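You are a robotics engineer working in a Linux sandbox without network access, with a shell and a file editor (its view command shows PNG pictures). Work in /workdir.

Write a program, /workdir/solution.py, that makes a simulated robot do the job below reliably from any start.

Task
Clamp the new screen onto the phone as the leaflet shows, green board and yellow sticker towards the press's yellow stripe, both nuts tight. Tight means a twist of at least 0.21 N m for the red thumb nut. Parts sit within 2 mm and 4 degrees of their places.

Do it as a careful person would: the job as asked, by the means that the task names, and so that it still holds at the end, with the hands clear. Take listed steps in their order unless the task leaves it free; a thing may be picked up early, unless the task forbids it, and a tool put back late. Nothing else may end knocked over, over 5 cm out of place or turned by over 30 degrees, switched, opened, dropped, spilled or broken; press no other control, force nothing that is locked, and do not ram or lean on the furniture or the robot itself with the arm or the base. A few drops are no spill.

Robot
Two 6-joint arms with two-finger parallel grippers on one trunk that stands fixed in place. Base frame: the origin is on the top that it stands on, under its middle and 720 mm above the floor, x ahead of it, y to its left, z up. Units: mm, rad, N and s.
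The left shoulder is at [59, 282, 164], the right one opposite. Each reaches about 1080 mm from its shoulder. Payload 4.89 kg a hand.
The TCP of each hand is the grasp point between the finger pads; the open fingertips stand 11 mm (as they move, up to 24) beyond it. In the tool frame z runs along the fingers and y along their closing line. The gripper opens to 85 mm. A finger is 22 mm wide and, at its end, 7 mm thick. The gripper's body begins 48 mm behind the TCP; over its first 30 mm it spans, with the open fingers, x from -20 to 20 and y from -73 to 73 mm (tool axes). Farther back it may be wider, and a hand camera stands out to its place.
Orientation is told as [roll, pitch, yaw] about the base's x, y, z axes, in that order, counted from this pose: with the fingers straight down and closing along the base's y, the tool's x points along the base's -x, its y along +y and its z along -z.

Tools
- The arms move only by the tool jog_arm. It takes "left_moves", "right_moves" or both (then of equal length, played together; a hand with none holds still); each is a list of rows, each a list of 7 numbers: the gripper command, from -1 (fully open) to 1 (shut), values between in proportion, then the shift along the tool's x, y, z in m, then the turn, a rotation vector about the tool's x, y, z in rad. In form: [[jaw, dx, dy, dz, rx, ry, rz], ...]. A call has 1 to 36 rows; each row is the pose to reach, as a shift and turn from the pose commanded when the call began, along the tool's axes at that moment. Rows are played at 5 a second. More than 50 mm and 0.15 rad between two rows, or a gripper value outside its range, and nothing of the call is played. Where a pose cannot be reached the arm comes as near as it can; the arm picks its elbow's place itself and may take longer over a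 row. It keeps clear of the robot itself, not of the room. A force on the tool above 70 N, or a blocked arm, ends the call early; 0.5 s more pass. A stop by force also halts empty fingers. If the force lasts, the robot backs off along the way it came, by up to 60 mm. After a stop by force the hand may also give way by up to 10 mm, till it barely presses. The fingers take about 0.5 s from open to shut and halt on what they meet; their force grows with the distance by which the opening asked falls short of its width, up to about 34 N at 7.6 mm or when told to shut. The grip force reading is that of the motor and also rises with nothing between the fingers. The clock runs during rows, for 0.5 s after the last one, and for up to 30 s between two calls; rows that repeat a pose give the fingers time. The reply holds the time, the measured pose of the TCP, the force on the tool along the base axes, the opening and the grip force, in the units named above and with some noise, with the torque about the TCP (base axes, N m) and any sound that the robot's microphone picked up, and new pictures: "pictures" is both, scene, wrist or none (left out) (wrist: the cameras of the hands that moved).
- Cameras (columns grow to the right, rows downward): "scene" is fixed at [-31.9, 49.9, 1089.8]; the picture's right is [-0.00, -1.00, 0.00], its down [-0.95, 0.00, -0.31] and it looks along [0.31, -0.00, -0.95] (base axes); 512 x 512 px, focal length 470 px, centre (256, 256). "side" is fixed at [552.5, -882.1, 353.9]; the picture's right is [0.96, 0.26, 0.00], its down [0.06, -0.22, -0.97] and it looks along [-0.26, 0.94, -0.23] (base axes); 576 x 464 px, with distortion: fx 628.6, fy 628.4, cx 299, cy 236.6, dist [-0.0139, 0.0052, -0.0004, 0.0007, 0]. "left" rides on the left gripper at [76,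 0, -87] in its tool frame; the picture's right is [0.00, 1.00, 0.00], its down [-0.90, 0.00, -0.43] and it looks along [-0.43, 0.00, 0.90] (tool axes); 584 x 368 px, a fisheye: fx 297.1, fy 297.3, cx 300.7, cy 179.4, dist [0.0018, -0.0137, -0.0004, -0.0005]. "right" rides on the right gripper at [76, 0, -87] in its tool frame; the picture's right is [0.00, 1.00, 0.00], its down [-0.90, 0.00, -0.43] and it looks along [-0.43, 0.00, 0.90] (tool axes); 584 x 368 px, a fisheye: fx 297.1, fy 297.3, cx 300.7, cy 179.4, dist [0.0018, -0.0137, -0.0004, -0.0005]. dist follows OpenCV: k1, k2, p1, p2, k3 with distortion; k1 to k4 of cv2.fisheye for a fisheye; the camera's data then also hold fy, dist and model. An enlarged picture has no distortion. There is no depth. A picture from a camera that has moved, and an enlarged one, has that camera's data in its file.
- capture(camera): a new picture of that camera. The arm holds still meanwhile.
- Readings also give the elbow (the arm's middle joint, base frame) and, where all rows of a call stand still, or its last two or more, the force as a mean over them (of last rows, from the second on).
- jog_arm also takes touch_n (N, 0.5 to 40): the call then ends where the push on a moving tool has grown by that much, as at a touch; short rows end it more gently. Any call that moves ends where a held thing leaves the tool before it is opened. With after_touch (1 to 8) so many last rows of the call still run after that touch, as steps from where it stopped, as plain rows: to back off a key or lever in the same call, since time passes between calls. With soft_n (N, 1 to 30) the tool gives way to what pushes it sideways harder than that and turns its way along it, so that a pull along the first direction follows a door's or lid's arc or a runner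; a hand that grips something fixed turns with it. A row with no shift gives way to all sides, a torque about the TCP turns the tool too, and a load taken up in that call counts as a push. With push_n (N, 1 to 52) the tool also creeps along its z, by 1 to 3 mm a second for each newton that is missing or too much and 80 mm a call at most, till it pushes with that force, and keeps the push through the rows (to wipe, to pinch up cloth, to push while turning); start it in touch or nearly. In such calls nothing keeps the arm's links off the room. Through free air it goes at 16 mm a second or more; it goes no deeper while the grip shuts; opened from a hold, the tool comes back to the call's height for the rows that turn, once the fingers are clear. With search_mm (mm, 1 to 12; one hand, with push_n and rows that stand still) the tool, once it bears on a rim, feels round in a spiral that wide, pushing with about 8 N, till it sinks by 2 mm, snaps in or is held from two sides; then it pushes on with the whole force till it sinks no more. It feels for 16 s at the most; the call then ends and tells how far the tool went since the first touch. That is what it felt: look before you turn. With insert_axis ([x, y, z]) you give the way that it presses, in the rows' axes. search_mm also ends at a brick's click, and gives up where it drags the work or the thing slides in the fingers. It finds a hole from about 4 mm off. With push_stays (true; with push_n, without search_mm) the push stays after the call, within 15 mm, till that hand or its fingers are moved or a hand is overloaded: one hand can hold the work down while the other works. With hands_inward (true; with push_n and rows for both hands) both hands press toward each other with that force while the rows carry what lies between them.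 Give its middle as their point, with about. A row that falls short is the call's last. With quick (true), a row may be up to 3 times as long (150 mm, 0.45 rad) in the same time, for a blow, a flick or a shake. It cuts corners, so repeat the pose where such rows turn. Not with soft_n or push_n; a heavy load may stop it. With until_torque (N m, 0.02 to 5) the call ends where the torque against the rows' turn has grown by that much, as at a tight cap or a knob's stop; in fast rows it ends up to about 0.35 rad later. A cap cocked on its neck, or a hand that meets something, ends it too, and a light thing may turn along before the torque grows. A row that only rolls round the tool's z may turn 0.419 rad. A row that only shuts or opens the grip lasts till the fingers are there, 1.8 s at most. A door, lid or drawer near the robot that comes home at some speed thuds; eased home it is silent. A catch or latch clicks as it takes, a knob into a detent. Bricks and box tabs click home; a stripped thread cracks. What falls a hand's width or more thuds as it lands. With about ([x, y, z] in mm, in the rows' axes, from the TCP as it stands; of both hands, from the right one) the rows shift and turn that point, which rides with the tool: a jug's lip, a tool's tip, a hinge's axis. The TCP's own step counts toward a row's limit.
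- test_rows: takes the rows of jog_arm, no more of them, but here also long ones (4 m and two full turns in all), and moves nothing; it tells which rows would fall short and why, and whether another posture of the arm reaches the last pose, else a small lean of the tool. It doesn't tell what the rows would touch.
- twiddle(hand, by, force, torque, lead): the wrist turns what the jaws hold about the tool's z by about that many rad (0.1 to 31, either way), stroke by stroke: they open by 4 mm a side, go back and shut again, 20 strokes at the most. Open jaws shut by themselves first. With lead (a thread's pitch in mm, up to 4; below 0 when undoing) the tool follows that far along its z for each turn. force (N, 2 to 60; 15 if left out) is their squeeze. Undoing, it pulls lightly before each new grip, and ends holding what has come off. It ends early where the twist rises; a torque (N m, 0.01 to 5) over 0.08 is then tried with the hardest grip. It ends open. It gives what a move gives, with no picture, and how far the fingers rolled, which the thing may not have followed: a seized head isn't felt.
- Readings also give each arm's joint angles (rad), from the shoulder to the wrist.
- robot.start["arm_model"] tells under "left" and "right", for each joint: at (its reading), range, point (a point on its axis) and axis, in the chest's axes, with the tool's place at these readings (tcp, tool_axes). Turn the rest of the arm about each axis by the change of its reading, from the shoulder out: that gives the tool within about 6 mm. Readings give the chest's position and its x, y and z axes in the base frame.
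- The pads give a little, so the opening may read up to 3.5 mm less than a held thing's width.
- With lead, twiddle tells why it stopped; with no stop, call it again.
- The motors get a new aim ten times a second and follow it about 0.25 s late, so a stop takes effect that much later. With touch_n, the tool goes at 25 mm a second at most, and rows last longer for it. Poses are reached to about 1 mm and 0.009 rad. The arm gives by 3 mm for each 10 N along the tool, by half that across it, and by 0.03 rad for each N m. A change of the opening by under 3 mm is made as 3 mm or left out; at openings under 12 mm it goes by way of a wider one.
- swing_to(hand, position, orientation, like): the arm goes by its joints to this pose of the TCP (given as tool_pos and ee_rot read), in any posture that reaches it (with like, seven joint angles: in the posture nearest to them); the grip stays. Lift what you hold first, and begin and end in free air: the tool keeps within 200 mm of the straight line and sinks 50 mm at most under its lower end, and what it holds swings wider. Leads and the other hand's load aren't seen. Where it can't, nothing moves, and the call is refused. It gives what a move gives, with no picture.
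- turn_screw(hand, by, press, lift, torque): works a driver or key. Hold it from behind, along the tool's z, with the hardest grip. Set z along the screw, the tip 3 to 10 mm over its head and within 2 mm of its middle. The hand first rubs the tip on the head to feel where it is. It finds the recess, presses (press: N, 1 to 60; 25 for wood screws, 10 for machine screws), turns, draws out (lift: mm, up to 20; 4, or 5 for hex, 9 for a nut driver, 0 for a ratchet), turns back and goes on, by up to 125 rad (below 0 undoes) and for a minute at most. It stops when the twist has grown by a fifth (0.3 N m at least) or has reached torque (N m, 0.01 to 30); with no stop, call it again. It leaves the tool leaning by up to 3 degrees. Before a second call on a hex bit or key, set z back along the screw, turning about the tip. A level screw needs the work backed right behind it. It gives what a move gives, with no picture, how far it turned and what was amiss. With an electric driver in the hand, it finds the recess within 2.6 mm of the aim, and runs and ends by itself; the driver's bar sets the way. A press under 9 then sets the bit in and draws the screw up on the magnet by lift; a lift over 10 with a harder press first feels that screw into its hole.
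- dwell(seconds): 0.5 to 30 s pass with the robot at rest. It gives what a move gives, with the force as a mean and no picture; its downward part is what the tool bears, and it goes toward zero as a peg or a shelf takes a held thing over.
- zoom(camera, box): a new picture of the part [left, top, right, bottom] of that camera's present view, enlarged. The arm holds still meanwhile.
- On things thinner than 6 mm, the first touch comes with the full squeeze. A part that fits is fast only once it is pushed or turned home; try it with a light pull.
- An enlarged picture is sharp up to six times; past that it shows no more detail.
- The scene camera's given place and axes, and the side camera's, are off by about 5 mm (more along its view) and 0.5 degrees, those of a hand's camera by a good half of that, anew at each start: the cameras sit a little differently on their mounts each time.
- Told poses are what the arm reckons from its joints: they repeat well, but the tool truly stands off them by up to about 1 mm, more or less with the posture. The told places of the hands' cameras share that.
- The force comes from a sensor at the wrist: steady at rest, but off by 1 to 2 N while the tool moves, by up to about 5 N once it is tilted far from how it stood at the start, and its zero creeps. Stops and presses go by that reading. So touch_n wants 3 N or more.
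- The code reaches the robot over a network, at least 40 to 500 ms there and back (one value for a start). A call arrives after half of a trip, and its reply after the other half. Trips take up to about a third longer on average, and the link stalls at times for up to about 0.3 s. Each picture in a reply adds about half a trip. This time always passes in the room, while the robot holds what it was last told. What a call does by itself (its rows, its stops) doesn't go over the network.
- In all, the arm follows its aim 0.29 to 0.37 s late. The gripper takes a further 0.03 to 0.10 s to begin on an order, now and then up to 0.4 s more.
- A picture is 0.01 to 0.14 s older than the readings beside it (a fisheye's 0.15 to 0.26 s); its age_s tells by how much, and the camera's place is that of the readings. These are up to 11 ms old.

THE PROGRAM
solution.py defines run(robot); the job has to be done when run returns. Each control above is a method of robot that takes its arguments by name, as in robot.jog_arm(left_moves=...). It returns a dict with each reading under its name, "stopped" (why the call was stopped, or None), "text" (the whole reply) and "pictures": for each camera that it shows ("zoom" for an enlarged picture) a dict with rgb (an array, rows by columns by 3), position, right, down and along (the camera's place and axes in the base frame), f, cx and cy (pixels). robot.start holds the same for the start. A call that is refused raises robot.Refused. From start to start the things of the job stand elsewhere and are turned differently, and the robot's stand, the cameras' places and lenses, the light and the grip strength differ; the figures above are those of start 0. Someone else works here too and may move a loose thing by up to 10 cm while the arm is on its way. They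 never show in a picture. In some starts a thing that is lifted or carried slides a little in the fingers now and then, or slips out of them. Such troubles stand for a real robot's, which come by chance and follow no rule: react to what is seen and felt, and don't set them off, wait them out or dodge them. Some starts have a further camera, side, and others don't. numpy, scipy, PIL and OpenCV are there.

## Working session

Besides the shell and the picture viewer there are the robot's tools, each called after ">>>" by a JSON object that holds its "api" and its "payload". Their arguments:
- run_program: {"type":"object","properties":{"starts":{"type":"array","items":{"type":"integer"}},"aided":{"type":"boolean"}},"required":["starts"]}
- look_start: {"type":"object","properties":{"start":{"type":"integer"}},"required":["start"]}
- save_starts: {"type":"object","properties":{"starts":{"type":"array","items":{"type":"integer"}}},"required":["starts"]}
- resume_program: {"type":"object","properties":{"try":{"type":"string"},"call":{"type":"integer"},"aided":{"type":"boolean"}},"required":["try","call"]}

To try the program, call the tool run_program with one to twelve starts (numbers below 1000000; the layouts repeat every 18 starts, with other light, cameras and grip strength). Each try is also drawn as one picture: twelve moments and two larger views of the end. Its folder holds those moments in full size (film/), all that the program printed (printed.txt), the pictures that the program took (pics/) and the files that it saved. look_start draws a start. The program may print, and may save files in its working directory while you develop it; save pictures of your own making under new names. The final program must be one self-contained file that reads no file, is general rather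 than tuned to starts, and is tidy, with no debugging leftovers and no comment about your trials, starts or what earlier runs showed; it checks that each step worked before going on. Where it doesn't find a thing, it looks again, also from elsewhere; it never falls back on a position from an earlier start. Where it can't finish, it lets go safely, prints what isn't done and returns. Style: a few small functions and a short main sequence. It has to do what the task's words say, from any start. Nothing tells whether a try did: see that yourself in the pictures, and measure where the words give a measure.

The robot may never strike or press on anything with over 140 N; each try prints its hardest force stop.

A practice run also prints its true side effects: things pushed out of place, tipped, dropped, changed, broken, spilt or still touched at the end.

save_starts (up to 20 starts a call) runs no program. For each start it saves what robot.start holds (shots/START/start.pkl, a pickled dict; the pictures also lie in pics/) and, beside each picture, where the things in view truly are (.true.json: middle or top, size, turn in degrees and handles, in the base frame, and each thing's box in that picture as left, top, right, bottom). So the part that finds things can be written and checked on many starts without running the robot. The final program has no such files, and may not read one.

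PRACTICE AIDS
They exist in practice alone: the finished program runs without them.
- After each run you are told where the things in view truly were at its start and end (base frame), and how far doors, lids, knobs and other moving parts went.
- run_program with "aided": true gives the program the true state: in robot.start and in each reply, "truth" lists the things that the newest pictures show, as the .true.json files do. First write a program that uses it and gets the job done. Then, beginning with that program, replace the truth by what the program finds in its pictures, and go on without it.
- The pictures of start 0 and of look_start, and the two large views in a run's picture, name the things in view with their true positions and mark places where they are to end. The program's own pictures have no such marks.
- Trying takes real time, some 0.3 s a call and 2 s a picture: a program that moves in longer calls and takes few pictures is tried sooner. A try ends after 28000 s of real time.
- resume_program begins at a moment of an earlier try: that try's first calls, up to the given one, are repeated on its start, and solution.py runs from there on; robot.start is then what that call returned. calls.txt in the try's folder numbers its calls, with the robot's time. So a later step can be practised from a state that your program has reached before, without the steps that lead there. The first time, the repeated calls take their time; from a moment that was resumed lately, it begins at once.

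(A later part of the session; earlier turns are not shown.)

```bash
cd /workdir; cat src/b_vision.py
```

```text
# ---------------------------------------------------------------- seeing

CELL = 2.0
BENCH = np.stack(np.meshgrid(np.arange(-140, 700, CELL), np.arange(-480, 560, CELL), indexing="ij"), -1)
CONTRAST = {"red": (1, -1, 0), "blue": (-1, 0, 1), "green": (-1, 1, 0), "yellow": (1, 0, -1), "orange": (1, 0, -1),
            "dark": (-0.33, -0.33, -0.33), "pale": (0.4, 0, 0.6)}


def camera_pose(picture):
    axes = np.array([picture["right"], picture["down"], picture["along"]]).T
    matrix = pose(*picture["position"])
    matrix[:3, :3] = Rotation.from_matrix(axes).as_matrix()
    return matrix


class View:
    """A picture and the pose of its camera."""

    def __init__(self, picture, camera=None):
        self.data = picture
        self.camera = camera_pose(picture) if camera is None else camera
        self.rgb = gaussian_filter(picture["rgb"].astype(np.float32), (0.8, 0.8, 0))
        self.hidden = np.zeros(self.rgb.shape[:2], np.uint8)

    def behind(self, solids):
        """The same view, with whatever lies behind these convex solids left out."""
        view = copy(self)
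        view.hidden = self.hidden.copy()
        for points in solids:
            hull = cv2.convexHull(self.project(points).clip(-9999, 9999).astype(np.int32))
            cv2.fillConvexPoly(view.hidden, hull, 1)
            cv2.polylines(view.hidden, [hull], True, 1, int(self.data["f"] / 100) + 2)
        return view

    def project(self, points, change=np.eye(4)):
        """Pixels of points in the base frame."""
        local = moved(inv(self.camera @ change), points)
        across, depth = norm(local[..., :2], axis=-1) + 1e-9, local[..., 2]
        if self.data.get("model") == "fisheye":
            angle = np.arctan2(across, depth)
            radius = angle * np.polyval([*self.data["dist"][::-1], 1], angle ** 2)
        else:
            radius = across / np.maximum(depth, 1e-3)
        centre = [self.data["cx"] - 0.5, self.data["cy"] - 0.5]
        return local[..., :2] * (self.data["f"] * radius / across)[..., None] + centre

    def colours(self, z):
        """Masks over BENCH of the colours seen on the level z, judged against the mat's."""
        pixels = self.project(np.dstack([BENCH, np.full(BENCH.shape[:2], z)])).astype(np.float32)
        rgb = cv2.remap(self.rgb, pixels, None, cv2.INTER_LINEAR) + 4
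        seen = rgb.max(2) > 5
        logs = np.log(rgb / mat_colour(rgb[seen]))
        red, blue, light = logs[..., 0] - logs[..., 1], logs[..., 2] - logs[..., 1], logs.mean(2)
        mat = (abs(red) < 0.085) & (abs(blue) < 0.13) & (light > -1.3)
        grey = ~mat & (red > -0.05) & (red < 0.5) & (blue > -0.2)
        masks = {"mat": mat, "red": (red > 0.6) & (blue > -0.45), "blue": (red < -0.2) & (blue > 0.3),
                 "green": (red < -0.11) & (blue < 0), "yellow": (red > 0.15) & (blue < -0.4),
                 "dark": grey & (light < -0.4), "pale": grey & (light > -0.5), "white": grey & (light > 0.1)}
        return {name: (mask & seen).astype(np.float32) for name, mask in masks.items()}


def mat_colour(samples):
    """The commonest greenish colour among the samples."""
    hues = np.log(samples[:, [0, 2]] / samples[:, [1]])
    counts, reds, blues = np.histogram2d(*hues.T, bins=(35, 50), range=((-0.8, -0.1), (-0.6, 0.4)))
    red, blue = np.unravel_index(gaussian_filter(counts, 1).argmax(), counts.shape)
    distance = norm(hues - [reds[red] + 0.01, blues[blue] + 0.01], axis=1)
    return np.median(samples[distance < distance.min() + 0.08], 0)


def at(field, points):
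    """Values of a field over BENCH at these points."""
    cells = (np.atleast_2d(points)[:, :2] - BENCH[0, 0]) / CELL
    return map_coordinates(field, cells.T, order=1, mode="nearest")


def paint(image, points, value, origin=BENCH[0, 0]):
    """Fill the outline of points, as seen from above."""
    cells = np.round((points[:, :2] - origin) / CELL * 16).astype(np.int32)
    cv2.fillConvexPoly(image, cv2.convexHull(cells[:, ::-1].copy()), value, shift=4)


def distance_to(mask):
    return CELL * cv2.distanceTransform((mask == 0).astype(np.uint8), cv2.DIST_L2, 5)


def spot(view, thing, z=0.0):
    """Where the thing's pattern of colours shows, lying at height z: (score, pose), best first."""
    masks = view.colours(z + thing.height)
    fields = [0.5 + 0.5 * masks["mat"] - masks[thing.faces[0].colour]]
    fields += [masks.get(face.colour) if face.sign > 0 else None for face in thing.faces]
    half = int((np.hypot(thing.length, thing.width) / 2 + 12) / CELL)
    origin = np.full(2, -half * CELL)
    best, best_yaw = np.zeros((2, *BENCH.shape[:2]))
    for yaw in np.arange(0, 2 * np.pi / thing.ways, np.pi / 36) if thing.ways else [0]:
        labels = np.full((2 * half + 1,) * 2, -1, np.int32)
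        for margin, label in ((18, 0), (6, -1)):
            ring = slab(thing.length + margin, thing.width + margin, 14, [0])
            paint(labels, moved(pose(yaw=yaw), ring), label, origin)
        for label, face in enumerate(thing.faces, 1):
            paint(labels, moved(pose(yaw=yaw), face.points), label, origin)
        score = np.ones(BENCH.shape[:2])
        for label, field in enumerate(fields):
            if field is not None:
                region = (labels == label).astype(np.float32)
                score *= cv2.filter2D(field, -1, region / region.sum()).clip(0)
        best_yaw[score > best] = yaw
        best = np.maximum(best, score)
    found = []
    while best.max() > 0.2 and len(found) < 4:
        cell = np.unravel_index(best.argmax(), best.shape)
        found.append((best[cell], pose(*BENCH[cell], z, yaw=best_yaw[cell])))
        best[norm(BENCH - BENCH[cell], axis=2) < 0.7 * thing.length] = 0
    return found


def edges(view, face, place, reach, change):
    """Find a face's outline within reach (mm) of where it should show.

    Returns, for each point of the outline that lies in the picture: the point on the thing,
    the pixel found, the outline's normal in mm per pixel, and whether the edge is clear.
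    """
    corners = view.project(moved(place, face.points), change).astype(np.float32)
    hull = cv2.convexHull(corners, returnPoints=False)[:, 0]
    points, normals = [], []
    for i, j in zip(hull, np.roll(hull, -1)):
        count = int(norm(face.points[j] - face.points[i]) / 1.5) + 1
        points += list(np.linspace(face.points[i], face.points[j], 2 * count + 1)[1::2])
        normals += [(corners[j] - corners[i])[::-1] * [1, -1]] * count
    points, normals = np.array(points), np.array(normals) / (norm(normals, axis=1)[:, None] + 1e-9)
    pixels = view.project(moved(place, points), change)
    scale = view.data["f"] / norm(moved(place, points.mean(0)) - view.camera[:3, 3])
    steps = np.arange(-int(reach * scale) - 3, int(reach * scale) + 4)
    rays = pixels[:, None] + normals[:, None] * steps[:, None]
    profile = cv2.remap(view.rgb, rays.astype(np.float32), None, cv2.INTER_LINEAR, borderMode=cv2.BORDER_REPLICATE)
    if face.colour in CONTRAST:
        slope = (profile[:, :-2] - profile[:, 2:]) @ CONTRAST[face.colour] * face.sign
    else:  # white may show lighter or darker than its ground
        ratio = np.log((profile[:, :-2] + 20) / (profile[:, 2:] + 20))
        slope = 250 * norm(ratio - 0.6 * ratio.mean(2, keepdims=True), axis=2)
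    peak = (slope * (1 - 0.5 * (steps[1:-1] / steps[-1]) ** 2))[:, 1:-1].argmax(1) + 1
    before, top, after = (slope[np.arange(len(peak)), peak + k] for k in (-1, 0, 1))
    offset = steps[1:-1][peak] + (0.5 * (before - after) / np.minimum(before - 2 * top + after, -1e-3)).clip(-1, 1)
    clear = (top > max(5, 0.25 * np.percentile(top, 80))) & (peak > 1) & (peak < slope.shape[1] - 2)
    inside = ((pixels > 2) & (pixels < np.array(view.hidden.shape[::-1]) - 3)).all(1)
    inside &= map_coordinates(view.hidden, pixels.T[::-1], order=0) == 0
    return [a[inside] for a in (points, pixels + normals * offset[:, None], normals / scale, clear)]


def fit(views, thing, guess, spread, reach, squeeze=1e-6, camera_spread=()):
    """Fit the thing's outlines to the pictures, from a guess that is good to about spread.

    Returns its pose, the share of its outlines that the pictures bear out, and the change of
    the camera's mount, which is fitted too if camera_spread is given.
    """
    spread = np.r_[spread, squeeze, camera_spread]
    state = np.zeros(len(spread))

    def unpack(values):
        return guess @ pose(*values[:6]) @ np.diag([1, 1 + values[6], 1, 1]), pose(*values[7:])

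    def misses(values):
        place, change = unpack(values)
        return np.concatenate([((view.project(moved(place, points), change) - pixels) * normals).sum(1)
                               for view, (points, pixels, normals, _) in zip(views, found)])

    for span in np.geomspace(reach, 0.8, 5):
        place, change = unpack(state)
        found = [[np.concatenate(column) for column in
                  zip(*[edges(view, face, place, span, change) for face in thing.faces])] for view in views]
        clear = np.concatenate([columns[3] for columns in found])
        if clear.sum() < 12:
            return guess, 0.0, np.eye(4)
        weight = np.sqrt(clear.sum() / len(views) / 8) * 0.15

        def residuals(values):
            return np.r_[soften(misses(values)[clear], span / 4), weight * soften(values / spread, 2.0)]

        state = least_squares(residuals, state, x_scale=spread, max_nfev=12).x
    support = np.mean(clear & (abs(misses(state)) < 0.5))
    return guess @ pose(*state[:6]), support, pose(*state[7:])


def soften(errors, scale):
    """Errors as least squares should see them, so that those far beyond scale count little."""
    return np.sign(errors) * scale * np.sqrt(np.log1p((errors / scale) ** 2))
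```

```bash
cd /workdir; cat src/c_arm.py
```

```text
# ---------------------------------------------------------------- moving

TOOL_AXES = np.array([-1.0, 1.0, -1.0])  # the tool's axes, as signs of the hand frame's
WRIST_OFFSET = 138.0  # how far the TCP lies beside the plane that an arm swings in
JOINT_STEPS = np.array([0.5, 0.5, 0.5, 0.002, 0.002, 0.005])  # the miss that the motors' steps explain
OPEN = 85.0


def fingertips(opening):
    """How far the fingertips stand beyond the TCP."""
    return np.interp(opening, [22, 30, 44, 58, 72, 85], [24.5, 24.1, 22.2, 19.8, 16.0, 11.2])


def line(start, goal, step=40.0):
    """Poses along a straight line, one for each row."""
    shift = goal[:3, 3] - start[:3, 3]
    turn = Rotation.from_matrix(start[:3, :3].T @ goal[:3, :3]).as_rotvec()
    poses = []
    for part in np.linspace(0, 1, int(max(norm(shift) / step, norm(turn) / 0.12)) + 2)[1:]:
        poses.append(pose(*start[:3, 3] + part * shift))
        poses[-1][:3, :3] = start[:3, :3] @ Rotation.from_rotvec(part * turn).as_matrix()
    return poses


class Arm:
    """One arm, with its gripper and hand camera."""

    def __init__(self, robot, side):
        self.robot, self.side, self.reply = robot, side, robot.start
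        self.outward = 1 if side == "left" else -1
        self.base = np.array(robot.start["arm_model"][side]["point"][0][:2])
        self.lens = robot.start["pictures"][side]
        self.mount = inv(self.pose) @ camera_pose(self.lens)
        self.aim, self.opening = self.pose, OPEN

    def read(self, name):
        return np.array(self.reply[f"{self.side}_{name}"])

    @property
    def pose(self):
        return pose(*self.read("tool_pos"), *self.read("ee_rot"))

    @property
    def twist(self):
        return self.polar(self.aim)[5]

    def rows(self, poses):
        rows, last = [], np.zeros(3)
        for target in poses:
            step = inv(self.aim) @ target
            turn = Rotation.from_matrix(step[:3, :3]).as_rotvec()
            last = min(turn, turn * (1 - 2 * np.pi / (norm(turn) + 1e-9)), key=lambda t: norm(t - last))
            rows.append(np.r_[1 - 2 * self.opening / OPEN, step[:3, 3] * TOOL_AXES / 1000, last * TOOL_AXES].tolist())
        return {f"{self.side}_moves": rows}

    def reaches(self, poses):
        some = poses[::-(len(poses) // 30 + 1)][::-1]
        return "every row is in reach" in self.robot.test_rows(**self.rows(some))["text"]

    def play(self, poses, **options):
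        """Run through the poses. False if the arm was stopped or fell short."""
        for first in range(0, len(poses), 24):
            chunk = poses[first:first + 24]
            self.reply = self.robot.jog_arm(**self.rows(chunk), **options)
            miss = numbers(inv(chunk[-1]) @ self.pose)
            if self.reply["stopped"] or norm(miss[:3]) > 4 or norm(miss[3:]) > 0.04:
                self.aim = self.pose
                return False
            # Rows count from the commanded pose, which is not told: it is reckoned from the misses.
            self.aim = chunk[-1] @ pose(*miss - 0.75 * miss.clip(-JOINT_STEPS, JOINT_STEPS))
        return True

    def move(self, goal, step=40.0, **options):
        return self.play(line(self.aim, goal, step) + [goal], **options)

    def roll(self, twist, lead=0.0, **options):
        """Roll the hand about its own axis to this twist, following a thread of that lead."""
        by = twist - self.twist
        turns = [*np.linspace(0, by, int(abs(by) / 0.4) + 2)[1:], by]
        return self.play([self.aim @ pose(z=lead * turn / (2 * np.pi), yaw=turn) for turn in turns], **options)

    def jaws(self, opening):
        self.opening = min(opening, OPEN)
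        self.play([self.aim] * 3)

    def holds(self, width):
        return -5 < self.read("gripper_width") - width < 3

    def polar(self, place):
        """Distance and bearing from the arm's base, height, tilt, and the last joint's twist."""
        x, y, z, roll, pitch, yaw = numbers(place) - [*self.base, 0, 0, 0, 0]
        distance, bearing = np.hypot(x, y), np.arctan2(y, x)
        return np.array([distance, bearing, z, roll, pitch, wrap(yaw - self.heading(distance, bearing))])

    def heading(self, distance, bearing):
        return bearing + self.outward * np.arcsin(min(WRIST_OFFSET / distance, 1))

    def from_polar(self, distance, bearing, z, roll=0.0, pitch=0.0, twist=0.0):
        x, y = self.base + distance * np.array([np.cos(bearing), np.sin(bearing)])
        return pose(x, y, z, roll, pitch, twist + self.heading(distance, bearing))

    def route(self, goal, hub):
        """Poses that lead up, round the arm's base and down. Wide turns are made over the hub."""
        start, end, middle = self.polar(self.aim), self.polar(goal), self.polar(hub)
        twist = start[5].clip(-2.75, 2.75)
        stops = [start, np.r_[start[:5], twist], end.copy(), end]
        if abs(end[5] - twist) > 0.6:
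            stops[2:2] = [np.r_[middle[:5], twist], np.r_[middle[:5], end[5]]]
        for stop in stops[1:-1]:
            stop[2] = max(start[2], end[2])
        poses = []
        for a, b in zip(stops, stops[1:]):
            span = abs(b - a)
            length = norm([span[0], span[1] * max(a[0], b[0]), span[2]])
            count = int(max(length / 32, (span[3:].sum() + 1.5 * span[1] + span[0] / 400) / 0.13) + 0.98)
            poses += [self.from_polar(*a + (b - a) * k / count) for k in range(1, count + 1)]
            poses += poses[-1:] * (count > 0)
        return poses + [goal]

    def look(self, points=None):
        """A picture from the hand camera, enlarged on these points if any are given."""
        camera = self.pose @ self.mount
        if points is None:
            return View(self.robot.capture(camera=self.side)["pictures"][self.side], camera)
        pixels = View(self.lens, camera).project(points)
        size = np.array(self.lens["rgb"].shape[1::-1])
        low, high = (pixels.min(0) - 18).clip(0, size - 60), (pixels.max(0) + 18).clip(60, size)
        box = [int(edge) for edge in (*low, *high)]
        return View(self.robot.zoom(camera=self.side, box=box)["pictures"]["zoom"], camera)

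    def fingers(self):
        """The two fingers as convex solids in the base frame."""
        gap = self.read("gripper_width") / 2
        return [moved(self.pose, np.r_[slab(22, 7, 0, [2 - fingertips(2 * gap)], 0, side * (gap + 3.5)),
                                       slab(26, 14, 0, [-4], 0, side * (gap + 7)),
                                       slab(36, 50, 0, [25, 45], 0, side * (gap + 20))]) for side in (1, -1)]
```

```bash
cd /workdir; sed -n 1,420p src/d_job.py
```

```text
# ---------------------------------------------------------------- the job

HOVER = 135.0  # TCP height from which things are looked at; what is held then clears the studs
HIGH = 370.0  # TCP height that clears the leaflets
LYING = (8, 8, 1, 0.02, 0.02, 0.15)  # how well a spotted thing's pose is known
HELD = (3, 1, 2, 0.01, 0.08, 0.02)  # how a thing may shift in the fingers
SEATED = (1, 1, 3, 0.03, 0.03, 0.03)  # how a thing may lie off its seat
THREADED = (1, 1, 1, 0.003, 0.003, 0.01)  # how a nut may stand on its stud
SUPPORT = 0.45  # the share of a thing's outlines that a picture must bear out
OFF_CENTRE = 33.0  # the fingers pass between the brackets if they grip within this of the middle
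TIGHT = (0.27, 0.35)  # N m that a nut is tightened to, with a weak grip and with a strong one
STROKE = 2.85  # the wrist turns a nut from this twist to its opposite
SNUG = 0.4  # how far above its seat a nut is left until both are on


def outline(thing, place, margin=0.0):
    length, width = thing.length + 2 * margin, thing.width + 2 * margin
    return moved(place, slab(length, width, 6 if thing.ways else width / 2, [0, thing.height]))


def alike(thing, seen, other):
    """Of the poses in which a symmetrical thing looks as seen, the one nearest to other."""
    turn = numbers(inv(seen) @ other)[5]
    if thing.ways:
        turn = round(turn * thing.ways / (2 * np.pi)) * 2 * np.pi / thing.ways
    return seen @ pose(yaw=turn)


def flat(place):
    x, y, _, _, _, yaw = numbers(place)
    return pose(x, y, yaw=yaw)


def apart(one, other):
    return norm(one[:2, 3] - other[:2, 3])


def grip_height(thing):
    """The TCP's height above a thing's underside; the fingers cover 5 mm of its side at least."""
    return fingertips(thing.width) + min(0.2 * thing.height, thing.height - 5)


def standing_proud(thing, off):
    """How much higher than it should a thing stands that lies so far off its seat."""
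    return outline(thing, off)[:, 2].max() - thing.height - THREAD * (thing is NUT)


def rim_above(z):
    """How far the brackets or studs that take a part stand above its seat at this height."""
    return (BRACKET_TOP if z < BRACKET_TOP else STUD_TOP) - z


def fmt(m):  # DBG
    n = numbers(m)  # DBG
    return f"[{n[0]:.2f} {n[1]:.2f} {n[2]:.2f} | {np.degrees(n[3]):.2f} {np.degrees(n[4]):.2f} {np.degrees(n[5]):.2f}]"  # DBG


class Job:
    def __init__(self, robot):
        self.robot = robot
        self.arms = [Arm(robot, side) for side in ("left", "right")]
        self.arm = self.arms[1]
        self.press = pose(260, 0, 0)
        self.placed = []  # (thing, its seat in the press's frame)
        self.thing = self.held = None  # what the working hand holds, and its pose in that hand
        self.overviews = []
        self.emptied = []  # places that things have left since the overviews were taken
        self.to_tall = None

    # ---- getting about

    def go(self, goal, arm=None):
        arm = arm or self.arm
        if not arm.play(arm.route(goal, raised(self.press, HOVER))):
            raise Trouble(f"the {arm.side} arm could not get through")

    def rise(self):
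        """Lift the hand straight up to the height that it travels at."""
        arm = self.arm
        arm.move(raised(arm.aim, max(HOVER - arm.aim[2, 3], 0)), 25)

    def park(self, arm):
        """Fold an arm back behind its shoulder, where the other arm can reach past it."""
        self.go(arm.from_polar(330, arm.outward * 2.2, HIGH), arm)

    def use(self, arm):
        """Bring this arm out over the middle of the bench, and the other one away."""
        if arm is not self.arm:
            self.park(self.arm)
            self.arm = arm
            self.go(arm.from_polar(*arm.polar(self.press)[:2], HIGH))

    def survey(self):
        """Two wide pictures of the bench from the working arm, looking out and looking back."""
        arm, views = self.arm, []
        for x, yaw in ((350, 0), (250, -arm.outward * 0.9 * np.pi)):
            self.go(pose(x, arm.outward * 120, HIGH, yaw=yaw))
            views.append(arm.look())
        return views

    def scene(self):
        return View(self.robot.capture(camera="scene")["pictures"]["scene"])

    # ---- the press

    def start(self):
        """Survey the bench, and measure the press and each hand camera's mount."""
        for arm in self.arms:
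            self.use(arm)
            for _ in range(3):
                views = self.survey()
                self.spot_press(views)
                if self.calibrate(views):
                    break
            else:
                raise Trouble("the press could not be measured")
            self.overviews += views
        taken = self.taken_up()
        paint(taken, moved(self.press, slab(PLATE.length + 30, PLATE.width + 30, 0, [0])), 0)
        tall = cv2.morphologyEx(taken, cv2.MORPH_OPEN, np.ones((37, 37)))
        self.to_tall = distance_to(cv2.dilate(tall, np.ones((15, 15))) & taken)

    def taken_up(self):
        """A mask of the bench where no overview shows bare mat."""
        return (sum(view.colours(0)["mat"] for view in self.overviews) == 0).astype(np.uint8)

    def spot_press(self, views):
        """Place the press roughly, by its plate or else by the top of the stack on it."""
        thing, seat = ([(PLATE, np.eye(4))] + [entry for entry in self.placed if entry[0].ways])[-1]
        found = [hit for view in views for hit in spot(view, thing, seat[2, 3])]
        found = found or spot(self.scene(), thing, seat[2, 3])
        if not found:
            raise Trouble("the press is nowhere to be seen")
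        self.press = alike(thing, max(found, key=lambda hit: hit[0])[1], self.press @ seat) @ inv(seat)

    def calibrate(self, earlier):
        """Fit the press and the camera's mount together, to views from four sides."""
        arm, press, views = self.arm, self.press, []
        stands = [press @ pose(x, 0, HOVER, yaw=yaw)
                  for x, yaw in ((-15, 0), (15, np.pi), (50, np.pi / 2), (-50, -np.pi / 2))]
        for stand in sorted(stands, key=lambda place: arm.polar(place)[5]):
            if abs(arm.polar(stand)[5]) < 2.95:
                self.go(stand)
                views.append(arm.look(outline(PLATE, press)))
                press, support, change = fit(views, EMPTY_PRESS, press, (8, 8, 0.01, 0.004, 0.004, 0.1), 12,
                                             camera_spread=(3, 3, 6, 0.006, 0.006, 0.006))
                print("cal", arm.side, fmt(press), round(support, 2), fmt(arm.mount @ change))  # DBG
                if support < 0.6:
                    return False
                press[2, 3], arm.mount = 0, arm.mount @ change
                for view in views + earlier:
                    view.camera = view.camera @ change
        self.press = flat(press)
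        return True

    def covers(self):
        """The solids that may hide the press from the hand camera."""
        things = [(thing, self.press @ seat) for thing, seat in self.placed]
        if self.thing:
            things.append((self.thing, self.arm.pose @ self.held))
        return self.arm.fingers() + [outline(*entry) for entry in things]

    def fit_press(self, view, shift):
        """The press's pose in a picture, if it lies within shift (mm) of where it was."""
        press, support, _ = fit([view.behind(self.covers())], EMPTY_PRESS, self.press,
                                (shift / 2, shift / 2, 0.4, 0.002, 0.002, shift / 200), shift + 1)
        print("  press", fmt(inv(self.press) @ press), round(support, 2))  # DBG
        return press if support > 0.6 else None

    def measure_press(self, stand):
        """Measure the press from this hand pose in its own frame, following it if it has moved."""
        for attempt in range(4):
            self.go(self.press @ stand)
            view = self.arm.look(outline(PLATE, self.press))
            press = self.fit_press(view, 10 if attempt else 5)
            if press is not None:
                shift, self.press = apart(press, self.press), flat(press)
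                if shift < 3:
                    return view
            elif attempt:
                self.spot_press(self.survey())
        raise Trouble("the press could not be measured")

    # ---- picking a part up

    def sightings(self, thing):
        """Places where the thing may lie, each with its picture; then new pictures are taken."""
        yield from self.spotted(thing, self.overviews)
        self.overviews, self.emptied = [], []
        for arm in sorted(self.arms, key=lambda arm: arm is not self.arm):
            self.use(arm)
            views = self.survey()
            self.overviews += views
            yield from self.spotted(thing, views)
        yield from self.spotted(thing, [self.scene()])

    def spotted(self, thing, views):
        found = [(score, place, view) for view in views for score, place in spot(view, thing)]
        tried, least = list(self.emptied), 0.0
        for score, place, view in sorted(found, key=lambda hit: -hit[0]):
            if score > least and self.loose(place) and all(apart(place, other) > 25 for other in tried):
                tried.append(place)
                least = max(least, 0.6 * score)
                print("  sighting", fmt(place), round(score, 2))  # DBG
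                yield place, view

    def loose(self, place):
        """Whether a part at this place would be neither in the press nor in something big."""
        on_press = (abs(moved(inv(self.press), place[:3, 3])[:2]) < [PLATE.length / 2, PLATE.width / 2]).all()
        return at(self.to_tall, place[:3, 3])[0] > 8 and not on_press

    def grips(self, arm, thing, place, view):
        """(cost, hand pose) of each way to grip the thing, those with most room about them first."""
        others = cv2.morphologyEx(1 - view.colours(0)["mat"], cv2.MORPH_OPEN, np.ones((2, 2)))
        eye, own = view.camera[:3, 3], outline(thing, place, margin=3)
        paint(others, eye + (own - eye) * eye[2] / (eye[2] - own[:, 2:]), 0)
        to_any = distance_to(others)
        studs = moved(self.press, np.array([[x, 0, 0] for x in STUDS]))[:, :2]
        ranked = []
        for shift in (0, 15, -15, 30, -30, 48, -48) if thing.ways else (0,):
            for yaw in np.arange(0, 2 * np.pi, np.pi if thing.ways else np.pi / 12):
                grip = place @ pose(shift, 0, grip_height(thing), yaw=yaw)
                fingers = moved(grip, slab(22, thing.width + 28, 0, [0]))
                body = moved(grip, np.array([[0, 66, 0], [0, -66, 0], [-85, 0, 0]]))
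                twist = arm.polar(grip)[5]
                cost = (abs(shift) / 3 + 20 * (abs(shift) > OFF_CENTRE) + abs(twist) + 2 * abs(twist - arm.twist)
                        + 3 * (5 - at(to_any, fingers)).clip(0).sum()
                        + 0.5 * (35 - at(self.to_tall, body)).clip(0).sum()
                        + 2 * (28 - norm(body[:2, None, :2] - studs, axis=2)).clip(0).sum())
                if abs(twist) < 2.9:
                    ranked.append((cost, grip))
        return sorted(ranked, key=lambda pair: pair[0])

    def can_reach(self, goal):
        above = raised(goal, HOVER - goal[2, 3])
        return self.arm.reaches(self.arm.route(above, raised(self.press, HOVER)) + line(above, goal))

    def plan_grip(self, thing, place, view):
        """Choose the arm and a grip that it can reach; awkward grips come last."""
        def effort(arm):
            distance = arm.polar(place)[0]
            return distance - 150 * (arm is self.arm) + 1000 * (distance < 290)

        for low, high in ((0, 30), (30, np.inf)):
            for arm in sorted(self.arms, key=effort):
                for cost, grip in self.grips(arm, thing, place, view)[:16]:
                    if low <= cost < high:
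                        self.use(arm)
                        if self.can_reach(grip):
                            print("  plan", arm.side, round(cost), round((inv(place) @ grip)[0, 3]))  # DBG
                            return grip
        return None

    def approach(self, thing, place, view):
        """Close in on a sighting, looking again on the way. Returns the thing's pose and the grip."""
        for _ in range(5):
            grip = self.plan_grip(thing, place, view)
            if grip is None:
                return None
            arm = self.arm
            arm.opening = thing.width + 14
            self.go(raised(grip, HOVER - grip[2, 3]))
            view = arm.look()
            fits = [fit([view], thing, guess, LYING, reach)[:2] for _, guess in spot(view, thing, place[2, 3])
                    if apart(guess, place) < 160 and self.loose(guess) for reach in (3, 8)]
            print("  hover", arm.side, [(fmt(p), float(round(s, 2))) for p, s in fits if s > 0.3])  # DBG
            seen, support = max(fits, key=lambda hit: hit[1] - apart(hit[0], place) / 500, default=(place, 0))
            if support < SUPPORT:
                return None
            seen = alike(thing, seen, place)
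            change, hold, place = numbers(inv(place) @ seen), inv(place) @ grip, seen
            if norm(change[:2]) > 12 or abs(change[5]) > 0.15:
                continue
            arm.move(raised(place @ hold, 35))
            seen, support, _ = fit([arm.look(outline(thing, place))], thing, place, LYING, 3)
            print("  low", fmt(seen), round(support, 2))  # DBG
            if support > SUPPORT + 0.1:
                seen = alike(thing, seen, place)
                return seen, seen @ hold
            self.rise()
        return None

    def pick(self, thing):
        """Find the thing, grip it and lift it."""
        for sighting, view in self.sightings(thing):
            found = self.approach(thing, sighting, view)
            if found:
                break
        else:
            raise Trouble(f"the {thing.name} was not found")
        arm, (place, grip) = self.arm, found
        self.emptied += [sighting, place]
        if arm.move(raised(grip, 20)):
            arm.move(grip, 4, touch_n=6)
        if arm.aim[2, 3] > grip[2, 3] + 1.5:
            raise Trouble(f"the fingers met something beside the {thing.name}")
        arm.jaws(0)
        print("  grip", fmt(inv(arm.pose) @ place), arm.read("gripper_width"), arm.read("grip_force"), arm.read("contact_force"))  # DBG
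        if not arm.holds(thing.width):
            arm.jaws(thing.width + 14)
            raise Trouble(f"the fingers missed the {thing.name}")
        self.thing, self.held = thing, inv(arm.pose) @ place
        if not thing.ways:
            self.held = alike(thing, self.held, np.eye(4))
        self.in_hand()
        away = 25 * grip[:2, 3] / norm(grip[:2, 3]) * (norm(grip[:2, 3]) < 150)  # from the camera's post
        low = raised(arm.aim, 22)
        arm.play(line(arm.aim, low, 12) + line(low, pose(*away) @ low))
        self.rise()

    # ---- carrying a part and putting it in

    def in_hand(self):
        """Measure the held thing's pose in the hand anew. Returns the picture."""
        arm, thing = self.arm, self.thing
        if not arm.holds(thing.width):
            raise Trouble(f"the {thing.name} is not in the fingers")
        view = arm.look(outline(thing, arm.pose @ self.held))
        pivot = pose(z=-fingertips(thing.width) + 2)
        slides = [pivot @ pose(x, 0, z, 0, pitch) @ inv(pivot)
                  for pitch in (0, 0.15, -0.15, 0.35, -0.35) for x, z in ((0, 0), (4, 0), (-4, 0), (0, -3))]
        best, most = None, 0.0
        for slide in slides:
            seen, support, _ = fit([view], thing, arm.pose @ slide @ self.held, HELD, 2 + thing.length / 50,
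                                   squeeze=0.05 if "pad" in thing.name else 1e-6)
            if support > most + 0.03:
                best, most = seen, support
            if most > 0.7:
                break
        if most < SUPPORT:
            raise Trouble(f"the {thing.name} does not show in the fingers as it should")
        self.held = alike(thing, inv(arm.pose) @ best, self.held)
        print("  in hand", fmt(self.held), round(most, 2), arm.read("gripper_width"), "" if slide is slides[0] else "multi")  # DBG
        return view

    def choose_seat(self, x, z):
        """The held thing's seat, turned the way that suits the wrist if it fits more ways than one."""
        def effort(seat):
            twist = self.arm.polar(self.press @ seat @ inv(self.held))[5]
            return abs(twist - self.arm.twist) + 10 * (abs(twist) > 2.6)

        if not self.thing.ways:
            return pose(x, 0, z, yaw=np.pi * (x < 0))
        return min([pose(x, 0, z, yaw=np.pi * way) for way in range(self.thing.ways)], key=effort)

    def put(self, x, z):
        """Lower the held thing onto its seat; it stays in the fingers. Returns the seat."""
        arm, thing = self.arm, self.thing
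        seat = self.choose_seat(x, z)
        rim, depth = rim_above(z), THREAD * (thing is NUT)
        self.measure_press(pose(0, 55, HOVER) @ flat(seat @ inv(self.held)))
        self.check_hold()
        arm.move(self.press @ seat @ pose(z=HOVER - z + self.held[2, 3]) @ inv(self.held))
        for nudge in ((0, 0), (0, 0), (1, 0), (-1, 0), (0, 1), (0, -1)):
            arm.move(self.press @ seat @ pose(z=rim + 6) @ inv(self.held), 15)
            view = self.check_hold()
            press = self.fit_press(view, 1) if z < BRACKET_TOP else None
            place = (self.press if press is None else press) @ seat
            arm.move(place @ pose(*nudge, rim + 2) @ inv(self.held))
            free = arm.move(place @ pose(*nudge, depth - 1) @ inv(self.held), 1.5, touch_n=8 if thing.ways else 4)
            self.in_hand()
            off = inv(place) @ arm.pose @ self.held
            print("  down", free, fmt(off), arm.read("contact_force"), arm.read("torque"))  # DBG
            if standing_proud(thing, off) < min(rim - 2, 3.5):
                return seat
            arm.move(raised(arm.aim, rim + 6 - off[2, 3]), 8)
        raise Trouble(f"the {thing.name} did not go into its place")

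    def check_hold(self):
        """Measure the hold, which has to leave the hand clear of brackets and studs."""
        view = self.in_hand()
        if abs(self.held[0, 3]) > OFF_CENTRE or tilt(self.held) > 0.2:
            raise Trouble(f"the {self.thing.name} needs a better grip")
        return view

    def release(self):
        self.arm.jaws(self.thing.width + 12)
        self.thing = self.held = None
        self.rise()

    def lay_down(self):
        """Lower what the hand holds onto a bare part of the mat, which also sets it level."""
        arm, thing = self.arm, self.thing
        room = distance_to(self.taken_up())
        spine = np.linspace(-1, 1, 5)[:, None] * [(thing.length - thing.width) / 2, 0, 0]
        hold = inv(flat(self.held))
        places = [pose(x, y, yaw=yaw) for x in range(150, 430, 20) for y in range(-200, 300, 20)
                  for yaw in np.arange(4) * np.pi / 2 + numbers(self.press)[5]]
        places.sort(key=lambda place: apart(place, arm.aim) / 30 + abs(arm.polar(place @ hold)[5])
                    - min(at(room, moved(place, spine)).min() - thing.width / 2, 25))
        for place in places[:20]:
            goal = raised(place @ hold, fingertips(thing.width))
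            if self.can_reach(goal):
                self.go(raised(goal, HOVER - goal[2, 3]))
                arm.move(goal, 5, touch_n=10)
                print("  laid", fmt(arm.pose), arm.read("contact_force"))  # DBG
                if arm.aim[2, 3] < max(goal[2, 3], -self.held[2, 3]) + 5:
                    break
                self.rise()

    def let_go(self):
        """Leave the hand empty and above everything."""
        arm = self.arm
        if self.thing and arm.read("gripper_width") > 2:
            self.rise()
            self.lay_down()
            self.release()
        self.thing = self.held = None
        if arm.opening == 0:
            arm.jaws(NUT.width)
        self.rise()

    def seen_on(self, thing, seat):
        """Look at a thing in the press. Returns how it lies off its seat."""
        arm = self.arm
        stand = pose(z=HOVER) @ flat(inv(self.press) @ arm.aim)
        for shift in ((-15, 0), (0, 25), (0, -25)):
            self.measure_press(stand @ pose(*shift))
```

```bash
cd /workdir; sed -n 421,900p src/d_job.py
```

```text
            view = arm.look(outline(thing, self.press @ seat)).behind(arm.fingers())
            seen, support = max((fit([view], thing, self.press @ seat @ pose(z=z), SEATED, 2)[:2]
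                                 for z in (0, 3, 6, 9)), key=lambda hit: hit[1])
            off = alike(thing, inv(self.press @ seat) @ seen, np.eye(4))
            print("  seated", fmt(off), round(support, 2))  # DBG
            if support > SUPPORT and norm(off[:2, 3]) < 2.5:
                return off
        raise Trouble(f"the {thing.name} does not show in its place")

    def install(self, thing, x, z):
        """One step of the leaflet, tried again after a mishap."""
        for attempts_left in range(5, -1, -1):
            try:
                self.pick(thing)
                seat = self.put(x, z)
                self.release()
                if standing_proud(thing, self.seen_on(thing, seat)) > min(rim_above(z) - 1, 6):
                    raise Trouble(f"the {thing.name} stands proud of its place")
                break
            except Trouble as trouble:
                print("  TROUBLE", trouble, self.arm.reply["stopped"])  # DBG
                if not attempts_left:
                    raise
                self.let_go()
                self.overviews = []
        self.placed.append((thing, seat))
        if thing is NUT:
            self.run_down(seat)

    # ---- the nuts

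    def reach_nut(self, seat):
        """Lower the open fingers about a nut on its stud. Returns its height above its seat."""
        self.arm.opening = NUT.width + 12
        self.rise()
        self.go(self.press @ pose(z=HOVER) @ flat(seat) @ pose(-15))
        gap = self.seen_on(NUT, seat)[2, 3]
        if not self.arm.move(self.press @ seat @ pose(z=gap + grip_height(NUT)), 5, touch_n=8):
            raise Trouble("the fingers met something beside a nut")
        return gap

    def wind_up(self, seat, gap):
        """Roll the open hand back for a stroke and centre it on the nut. Returns the nut's height."""
        arm = self.arm
        for _ in range(3):
            arm.roll(STROKE)
            guess = pose(*arm.aim[:2, 3], seat[2, 3] + gap)
            view = arm.look(outline(NUT, guess)).behind(arm.fingers())
            seen, support = max((fit([view], NUT, guess, THREADED, reach)[:2] for reach in (2, 4)),
                                key=lambda hit: hit[1])
            print("  nut", fmt(inv(self.press @ seat) @ seen), round(support, 2), round(gap, 2))  # DBG
            if support > SUPPORT:
                arm.move(pose(*seen[:3, 3] + [0, 0, grip_height(NUT)], yaw=numbers(arm.aim)[5]))
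                return seen[2, 3] - seat[2, 3]
            gap = self.reach_nut(seat)
        raise Trouble("a nut does not show between the fingers")

    def run_down(self, seat):
        """Spin a nut down its stud, stroke by stroke, until it nearly bears."""
        arm, gap = self.arm, self.reach_nut(seat)
        for _ in range(16):
            gap = (gap + self.wind_up(seat, gap) * 2) / 3
            turn = min((gap - SNUG) / PITCH * 2 * np.pi, 2 * STROKE)
            if turn < 0.7:
                return
            arm.jaws(0)
            free = arm.roll(arm.twist - turn, PITCH, until_torque=0.25)
            print("  stroke", free, round(turn, 2), arm.read("contact_force"), arm.read("torque"))  # DBG
            arm.jaws(NUT.width + 12)
            gap -= turn / (2 * np.pi) * PITCH
        raise Trouble("a nut does not run down its stud")

    def turn_nut(self, seat, share=1.0, back=0.0):
        """Turn a nut in small steps until it resists with this share of a tight nut's torque.

        Returns the angle that this took; it is infinite if the stroke ran out first.
        """
        arm, took = self.arm, np.inf
        self.wind_up(seat, self.reach_nut(seat))
        zero = self.robot.dwell(seconds=0.5)[f"{arm.side}_torque"][2]
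        arm.jaws(0)
        felt, torque = 0.0, share * np.clip(0.014 * arm.read("grip_force"), *TIGHT)
        log = []  # DBG
        while arm.twist > -STROKE:
            arm.roll(arm.twist - (0.04 if felt > 0.07 else 0.07), PITCH)
            felt = arm.read("torque")[2] - zero
            log.append(f"{felt:.2f}")  # DBG
            if felt > torque:
                took = STROKE - arm.twist
                break
        print("  turn", seat[0, 3], round(torque, 2), round(took, 2), " ".join(log))  # DBG
        if back:
            arm.roll(arm.twist + back, PITCH)
        arm.jaws(NUT.width + 12)
        return took

    def tighten(self):
        """Bring the nuts up evenly, so that the bar stays level, until neither gives any more."""
        last, first = (seat for _, seat in self.placed[:-3:-1])
        self.turn_nut(last, 0.3, back=0.45)
        self.turn_nut(first, 0.5)
        firm = 0
        for seat in [last, first] * 6:
            firm = firm + 1 if self.turn_nut(seat) < 1.1 else 0
            if firm == 3:
                return
        raise Trouble("the nuts did not get tight")


def run(robot):
    job = Job(robot)
    try:
        job.start()
        for thing, x, z in STEPS:
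            print("=====", thing.name, job.arm.reply["time"])  # DBG
            job.install(thing, x, z)
        job.tighten()
        print("Done: the screen is clamped and both nuts are tight.")
    except (Trouble, robot.Refused) as trouble:
        left = [f"fit the {thing.name}" for thing, _, _ in STEPS[len(job.placed):]] + ["tighten the nuts"]
        print(f"Stopped: {trouble}. Not done: {', '.join(left)}.")
    with suppress(Trouble, robot.Refused):
        job.let_go()
        job.park(job.arm)
```

```bash
cd /workdir; cat exp/h.py exp/nutlib.py exp/e13.py exp/e14.py rs.py; ls runs | tail -30
```

```text
# ---- practice harness
import pickle, os


KNOWN = {"stopped", "text", "time", "pictures", "truth", "fingers rolled", "strokes", "zoom", "capture", "taken", "enlarged"}


class Counting:
    def __init__(self, robot, count=0):
        self._robot, self.count = robot, count
        self.start, self.Refused = robot.start, robot.Refused

    def __getattr__(self, name):
        def call(**kw):
            self.count += 1
            reply = getattr(self._robot, name)(**kw)
            if reply.get("stopped") and "asked" not in reply["stopped"]:
                print("  STOP", self.count, name, reply["stopped"])
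            for key in reply:
                if name not in ("zoom", "capture", "test_rows") and key not in KNOWN and not key.startswith(("left_", "right_", "chest", "left joints", "right joints")):
                    print("  KEY", self.count, name, key, str(reply[key])[:200])
            return reply
        return call


def save(job, name):
    robot = job.robot
    job.robot = job.arms[0].robot = job.arms[1].robot = None
    views = job.overviews
    job.overviews = [(v.data, v.camera) for v in views]
    state = dict(job.__dict__); state["arms"] = [a.__dict__ for a in job.arms]; state["arm"] = job.arms.index(job.arm)
    state["placed"] = [(t.name, s) for t, s in job.placed]; state["thing"] = job.thing and job.thing.name
    pickle.dump((robot.count, state), open(f"state_{name}.pkl", "wb"))
    job.overviews = views
    job.robot = job.arms[0].robot = job.arms[1].robot = robot
    print("saved", name, "at call", robot.count)


def load(robot, path):
    count, state = pickle.load(open(path, "rb"))
    robot = Counting(robot, count)
    job = Job.__new__(Job); job.__dict__.update(state); job.robot = robot
    things = {t.name: t for t, _, _ in STEPS}
    job.arms = []
    for d in state["arms"]:
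        a = Arm.__new__(Arm); a.__dict__.update(d); a.robot = robot; job.arms.append(a)
    job.arm = job.arms[state["arm"]]
    job.overviews = [View(*v) for v in state["overviews"]]
    job.placed = [(things[n], s) for n, s in state["placed"]]; job.thing = things.get(state["thing"])
    return job


_install, _tighten, _run = Job.install, Job.tighten, run


def install(self, *a, **k):
    save(self, len(self.placed))
    return _install(self, *a, **k)


def tighten(self, *a, **k):
    save(self, len(self.placed))
    return _tighten(self, *a, **k)


Job.install, Job.tighten = install, tighten


def run(robot):
    _run(Counting(robot))

class Lab:
    def __init__(self, robot, path):
        self.job = load(robot, path); self.arm = self.job.arm; self.robot = self.job.robot
        self.places = {x: self.job.press @ pose(x, 0, 57.3) for x in (86, -86)}
    def truth(self, reply=None):
        t = (reply or self.robot.capture(camera=self.arm.side)).get("truth") or []
        out = []
        for e in (t if isinstance(t, list) else t.get("things", t)):
            if "red thumb" in e["name"] or e["name"] == "screen press":
                out.append((e["centre"][1], e["yaw"]))
        return [y for _, y in sorted(out)]
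    def rep(self, name, own=False):
        arm = self.arm
        print(name, "tw", round(np.degrees(arm.polar(arm.pose)[5]), 1), "z", arm.pose[2, 3], arm.read("contact_force"), arm.read("torque"), arm.read("gripper_width"), arm.read("grip_force"), self.truth(arm.reply if own else None), arm.reply["time"])
    def onto(self, x, twist=2.9):
        arm, job, place = self.arm, self.job, self.places[x]
        arm.opening = 42
        if apart(place, arm.aim) > 10:
            job.rise()
            job.go(arm.from_polar(*arm.polar(place)[:2], HOVER, twist=np.clip(arm.polar(arm.aim)[5], -2.8, 2.8)))
            arm.move(pose(*place[:2, 3], place[2, 3] + grip_height(NUT), yaw=numbers(arm.aim)[5]), 15)
        arm.roll(twist)
        view = arm.look(outline(NUT, place)).behind(arm.fingers())
        seen, support, _ = fit([view], NUT, place, (1, 1, 1, 0.003, 0.003, 0.01), 2)
        self.places[x] = place = pose(*seen[:3, 3])
        print("nut", fmt(inv(job.press) @ place), round(support, 2))
        arm.move(place @ pose(z=grip_height(NUT), yaw=numbers(arm.aim)[5]))
    def twiddle(self, by, torque):
        arm = self.arm
        arm.reply = self.robot.twiddle(hand=arm.side, by=by, torque=torque, lead=PITCH * np.sign(by))
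        arm.aim = arm.pose
        self.rep(f"twiddle {by} {torque}")
        print("    ", arm.reply["text"].split("chest axes")[1].split("\n")[1:])
    def steps(self, step, n, stop=9):
        arm = self.arm
        for k in range(n):
            arm.reply = self.robot.jog_arm(**{arm.side + "_moves": [[1, 0, 0, 0, 0, 0, step / 2]] + [[1, 0, 0, 0, 0, 0, step]] * 3}, pictures="wrist")
            self.rep("  step", True)
            if arm.read("torque")[2] > stop: break
        arm.aim = arm.pose
    def turn(self, by, step, torque, name="turn"):
        arm = self.arm
        t0 = arm.polar(arm.pose)[5]
        n = min(int(abs(by) / step) + 1, 36)
        arm.reply = self.robot.jog_arm(**{arm.side + "_moves": [[1, 0, 0, 0, 0, 0, by * k / n] for k in range(1, n + 1)]}, until_torque=torque)
        arm.aim = arm.pose
        self.rep(f"{name} {by} {torque} rolled {np.degrees(t0 - arm.polar(arm.pose)[5]):.1f} {'STOP' if arm.reply['stopped'] else ''}")
        return bool(arm.reply["stopped"])
    def hold_test(self, x, torques=(0.12, 0.2, 0.3)):
        self.onto(x, 0); self.arm.jaws(0); self.rep("gripped")
        for t in torques:
            if not self.turn(-0.9, 0.025, t, "back"): break
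        self.arm.jaws(42); self.rep("open")
    def rel(self, reply=None):
        t = (reply or self.robot.capture(camera=self.arm.side)).get("truth") or []
        t = t if isinstance(t, list) else t.get("things", t)
        p = [e["yaw"] for e in t if e["name"] == "screen press"]
        if p: self.pyaw = p[0]
        return [int((e["yaw"] - self.pyaw) % 360) for e in sorted(t, key=lambda e: e["centre"][1]) if "red thumb" in e["name"]]
    def tw(self, seat, by=2 * np.pi, **kw):
        job, arm = self.job, self.arm
        gap = job.centre_on_nut(seat, job.reach_nut(seat))
        before = self.rel()
        arm.reply = self.robot.twiddle(hand=arm.side, by=by, lead=PITCH * np.sign(by), **kw)
        arm.aim = arm.pose
        print("TW", seat[0, 3], round(gap, 2), kw, before, self.rel(), self.pyaw, arm.reply["fingers rolled"], arm.reply["strokes"], bool(arm.reply["stopped"]))
    def ramp(self, seat, step, n, until=4):
        job, arm = self.job, self.arm
        job.wind_up(seat, job.reach_nut(seat)); arm.roll(1.0)
        k = int(seat[0, 3] > 0); y0 = self.rel()[k]; z0 = arm.read("torque")[2]
        arm.jaws(0)
        out = [f"{arm.read('torque')[2] - z0:.2f}/{arm.read('gripper_width')}/{self.rel()[k]}"]
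        for _ in range(n):
            arm.reply = self.robot.jog_arm(**{arm.side + "_moves": [[1, 0, 0, 0, 0, 0, step]] * 3}, pictures="wrist")
            y = self.rel(arm.reply)[k]
            out.append(f"{arm.read('torque')[2] - z0:.2f}/{arm.read('gripper_width')}/{y}")
            if abs((y - y0 + 180) % 360 - 180) > until: break
        arm.aim = arm.pose
        arm.jaws(42)
        print("RAMP", seat[0, 3], step, y0, " ".join(out), self.rel())
    def to(self, seat, target, step=0.05, limit=0.45, n=30):
        job, arm = self.job, self.arm
        gap = job.reach_nut(seat)
        k = int(seat[0, 3] > 0); y = self.rel()[k]
        left = (y - target) % 360
        if left > 330: left -= 360
        if left > 60: arm.roll(2.7)
        gap = job.centre_on_nut(seat, gap)
        z0 = arm.read("torque")[2]
        arm.jaws(0)
        if left > 60:
            arm.roll(arm.twist - np.radians(left - 25), PITCH)
        out = []
        for _ in range(n):
            arm.reply = self.robot.jog_arm(**{arm.side + "_moves": [[1, 0, 0, 0, 0, 0, step]] * 3}, pictures="wrist")
            y = self.rel(arm.reply)[k]; t = arm.read('torque')[2] - z0
            out.append(f"{t:.2f}/{y}")
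            if (y - target + 180) % 360 - 180 <= 1 or t > limit: break
        arm.aim = arm.pose
        arm.jaws(42)
        print("TO", seat[0, 3], round(gap, 2), " ".join(out), self.rel(), self.pyaw)


def quiet():
    import builtins
    global print
    print = lambda *a, **k: None if str(a[0]).startswith("  ") else builtins.print(*a, **k)


def find_state(robot):
    import glob
    for f in sorted(glob.glob("/workdir/runs/*/state_*.pkl"), reverse=True):
        c, st = pickle.load(open(f, "rb"))
        r = st["arms"][st["arm"]]["reply"]
        if abs(r["time"] - robot.start["time"]) < 6 and all(norm(np.subtract(r[k + "_tool_pos"], robot.start[k + "_tool_pos"])) < 0.5 for k in ("left", "right")):
            print("state", f, c); return f

def run(robot):
    import builtins
    global print
    print = lambda *a, **k: None if str(a[0]).startswith("  ") and "turn" not in a[0] else builtins.print(*a, **k)
    lab = Lab(robot, find_state(robot))
    job = lab.job
    m, p = [s for _, s in lab.job.placed[:-3:-1]]
    turn = job.turn_nut
    def turn_nut(*a, **k):
        r = turn(*a, **k); print("->", lab.rel(), lab.pyaw, fmt(job.press), job.arm.reply["time"]); return r
    job.turn_nut = turn_nut
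    _tighten(job)
    lab.ramp(m, -0.03, 30, 4)
    lab.ramp(p, -0.03, 30, 4)

def tighten(job):
    save(job, 9)
    lab = Lab.__new__(Lab); lab.job, lab.arm, lab.robot = job, job.arm, job.robot
    m, p = [s for _, s in job.placed[:-3:-1]]
    turn = job.turn_nut
    def turn_nut(*a, **k):
        r = turn(*a, **k); print("->", lab.rel(), lab.pyaw, fmt(job.press), job.arm.reply["time"]); return r
    job.turn_nut = turn_nut
    _tighten(job)
    lab.ramp(m, -0.03, 30, 4)
    lab.ramp(p, -0.03, 30, 4)
Job.tighten = tighten
import sys,glob,re
for d in sorted(glob.glob(f'/workdir/runs/{sys.argv[1]}*')):
    t=open(d+'/printed.txt').read().split('\n')
    print('##',d.split('/')[-1])
    step=''; n=0
    for l in t:
        if l.startswith('====='): step=l[6:]; n=0
        if l.startswith('  down'):
            n+=1
            if n>1: print('  [%s] again'%step,l[:70])
        if l.startswith('  turn'): w=l.split(); print(' '.join(w[:4]),'..',' '.join(w[4:][-7:]))
        elif re.match(r'  (TROUBLE|STOP|laid)|Stopped|Done|Traceback|\w*Error|RAMP|->',l) or ('  KEY' in l and 'as was asked' not in l and 'dwell' not in l) or '  stroke False' in l or (l.startswith('  plan') and int(l.split()[2])>=30): print(('[%s]'%step if l.startswith('  ') else '')+l[:260 if l.startswith('RAMP') else 130])
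010_start17
011_start17
012_start17
013_start17
014_start17
015_start0
015_start13
015_start17
015_start6
016_start0
017_start0
018_start0
019_start0
020_start0
021_start0
022_start0
023_start0
023_start13
023_start17
023_start6
024_start17
025_start17
026_start17
027_start17
028_start11
028_start16
028_start2
028_start3
028_start6
028_start8
```

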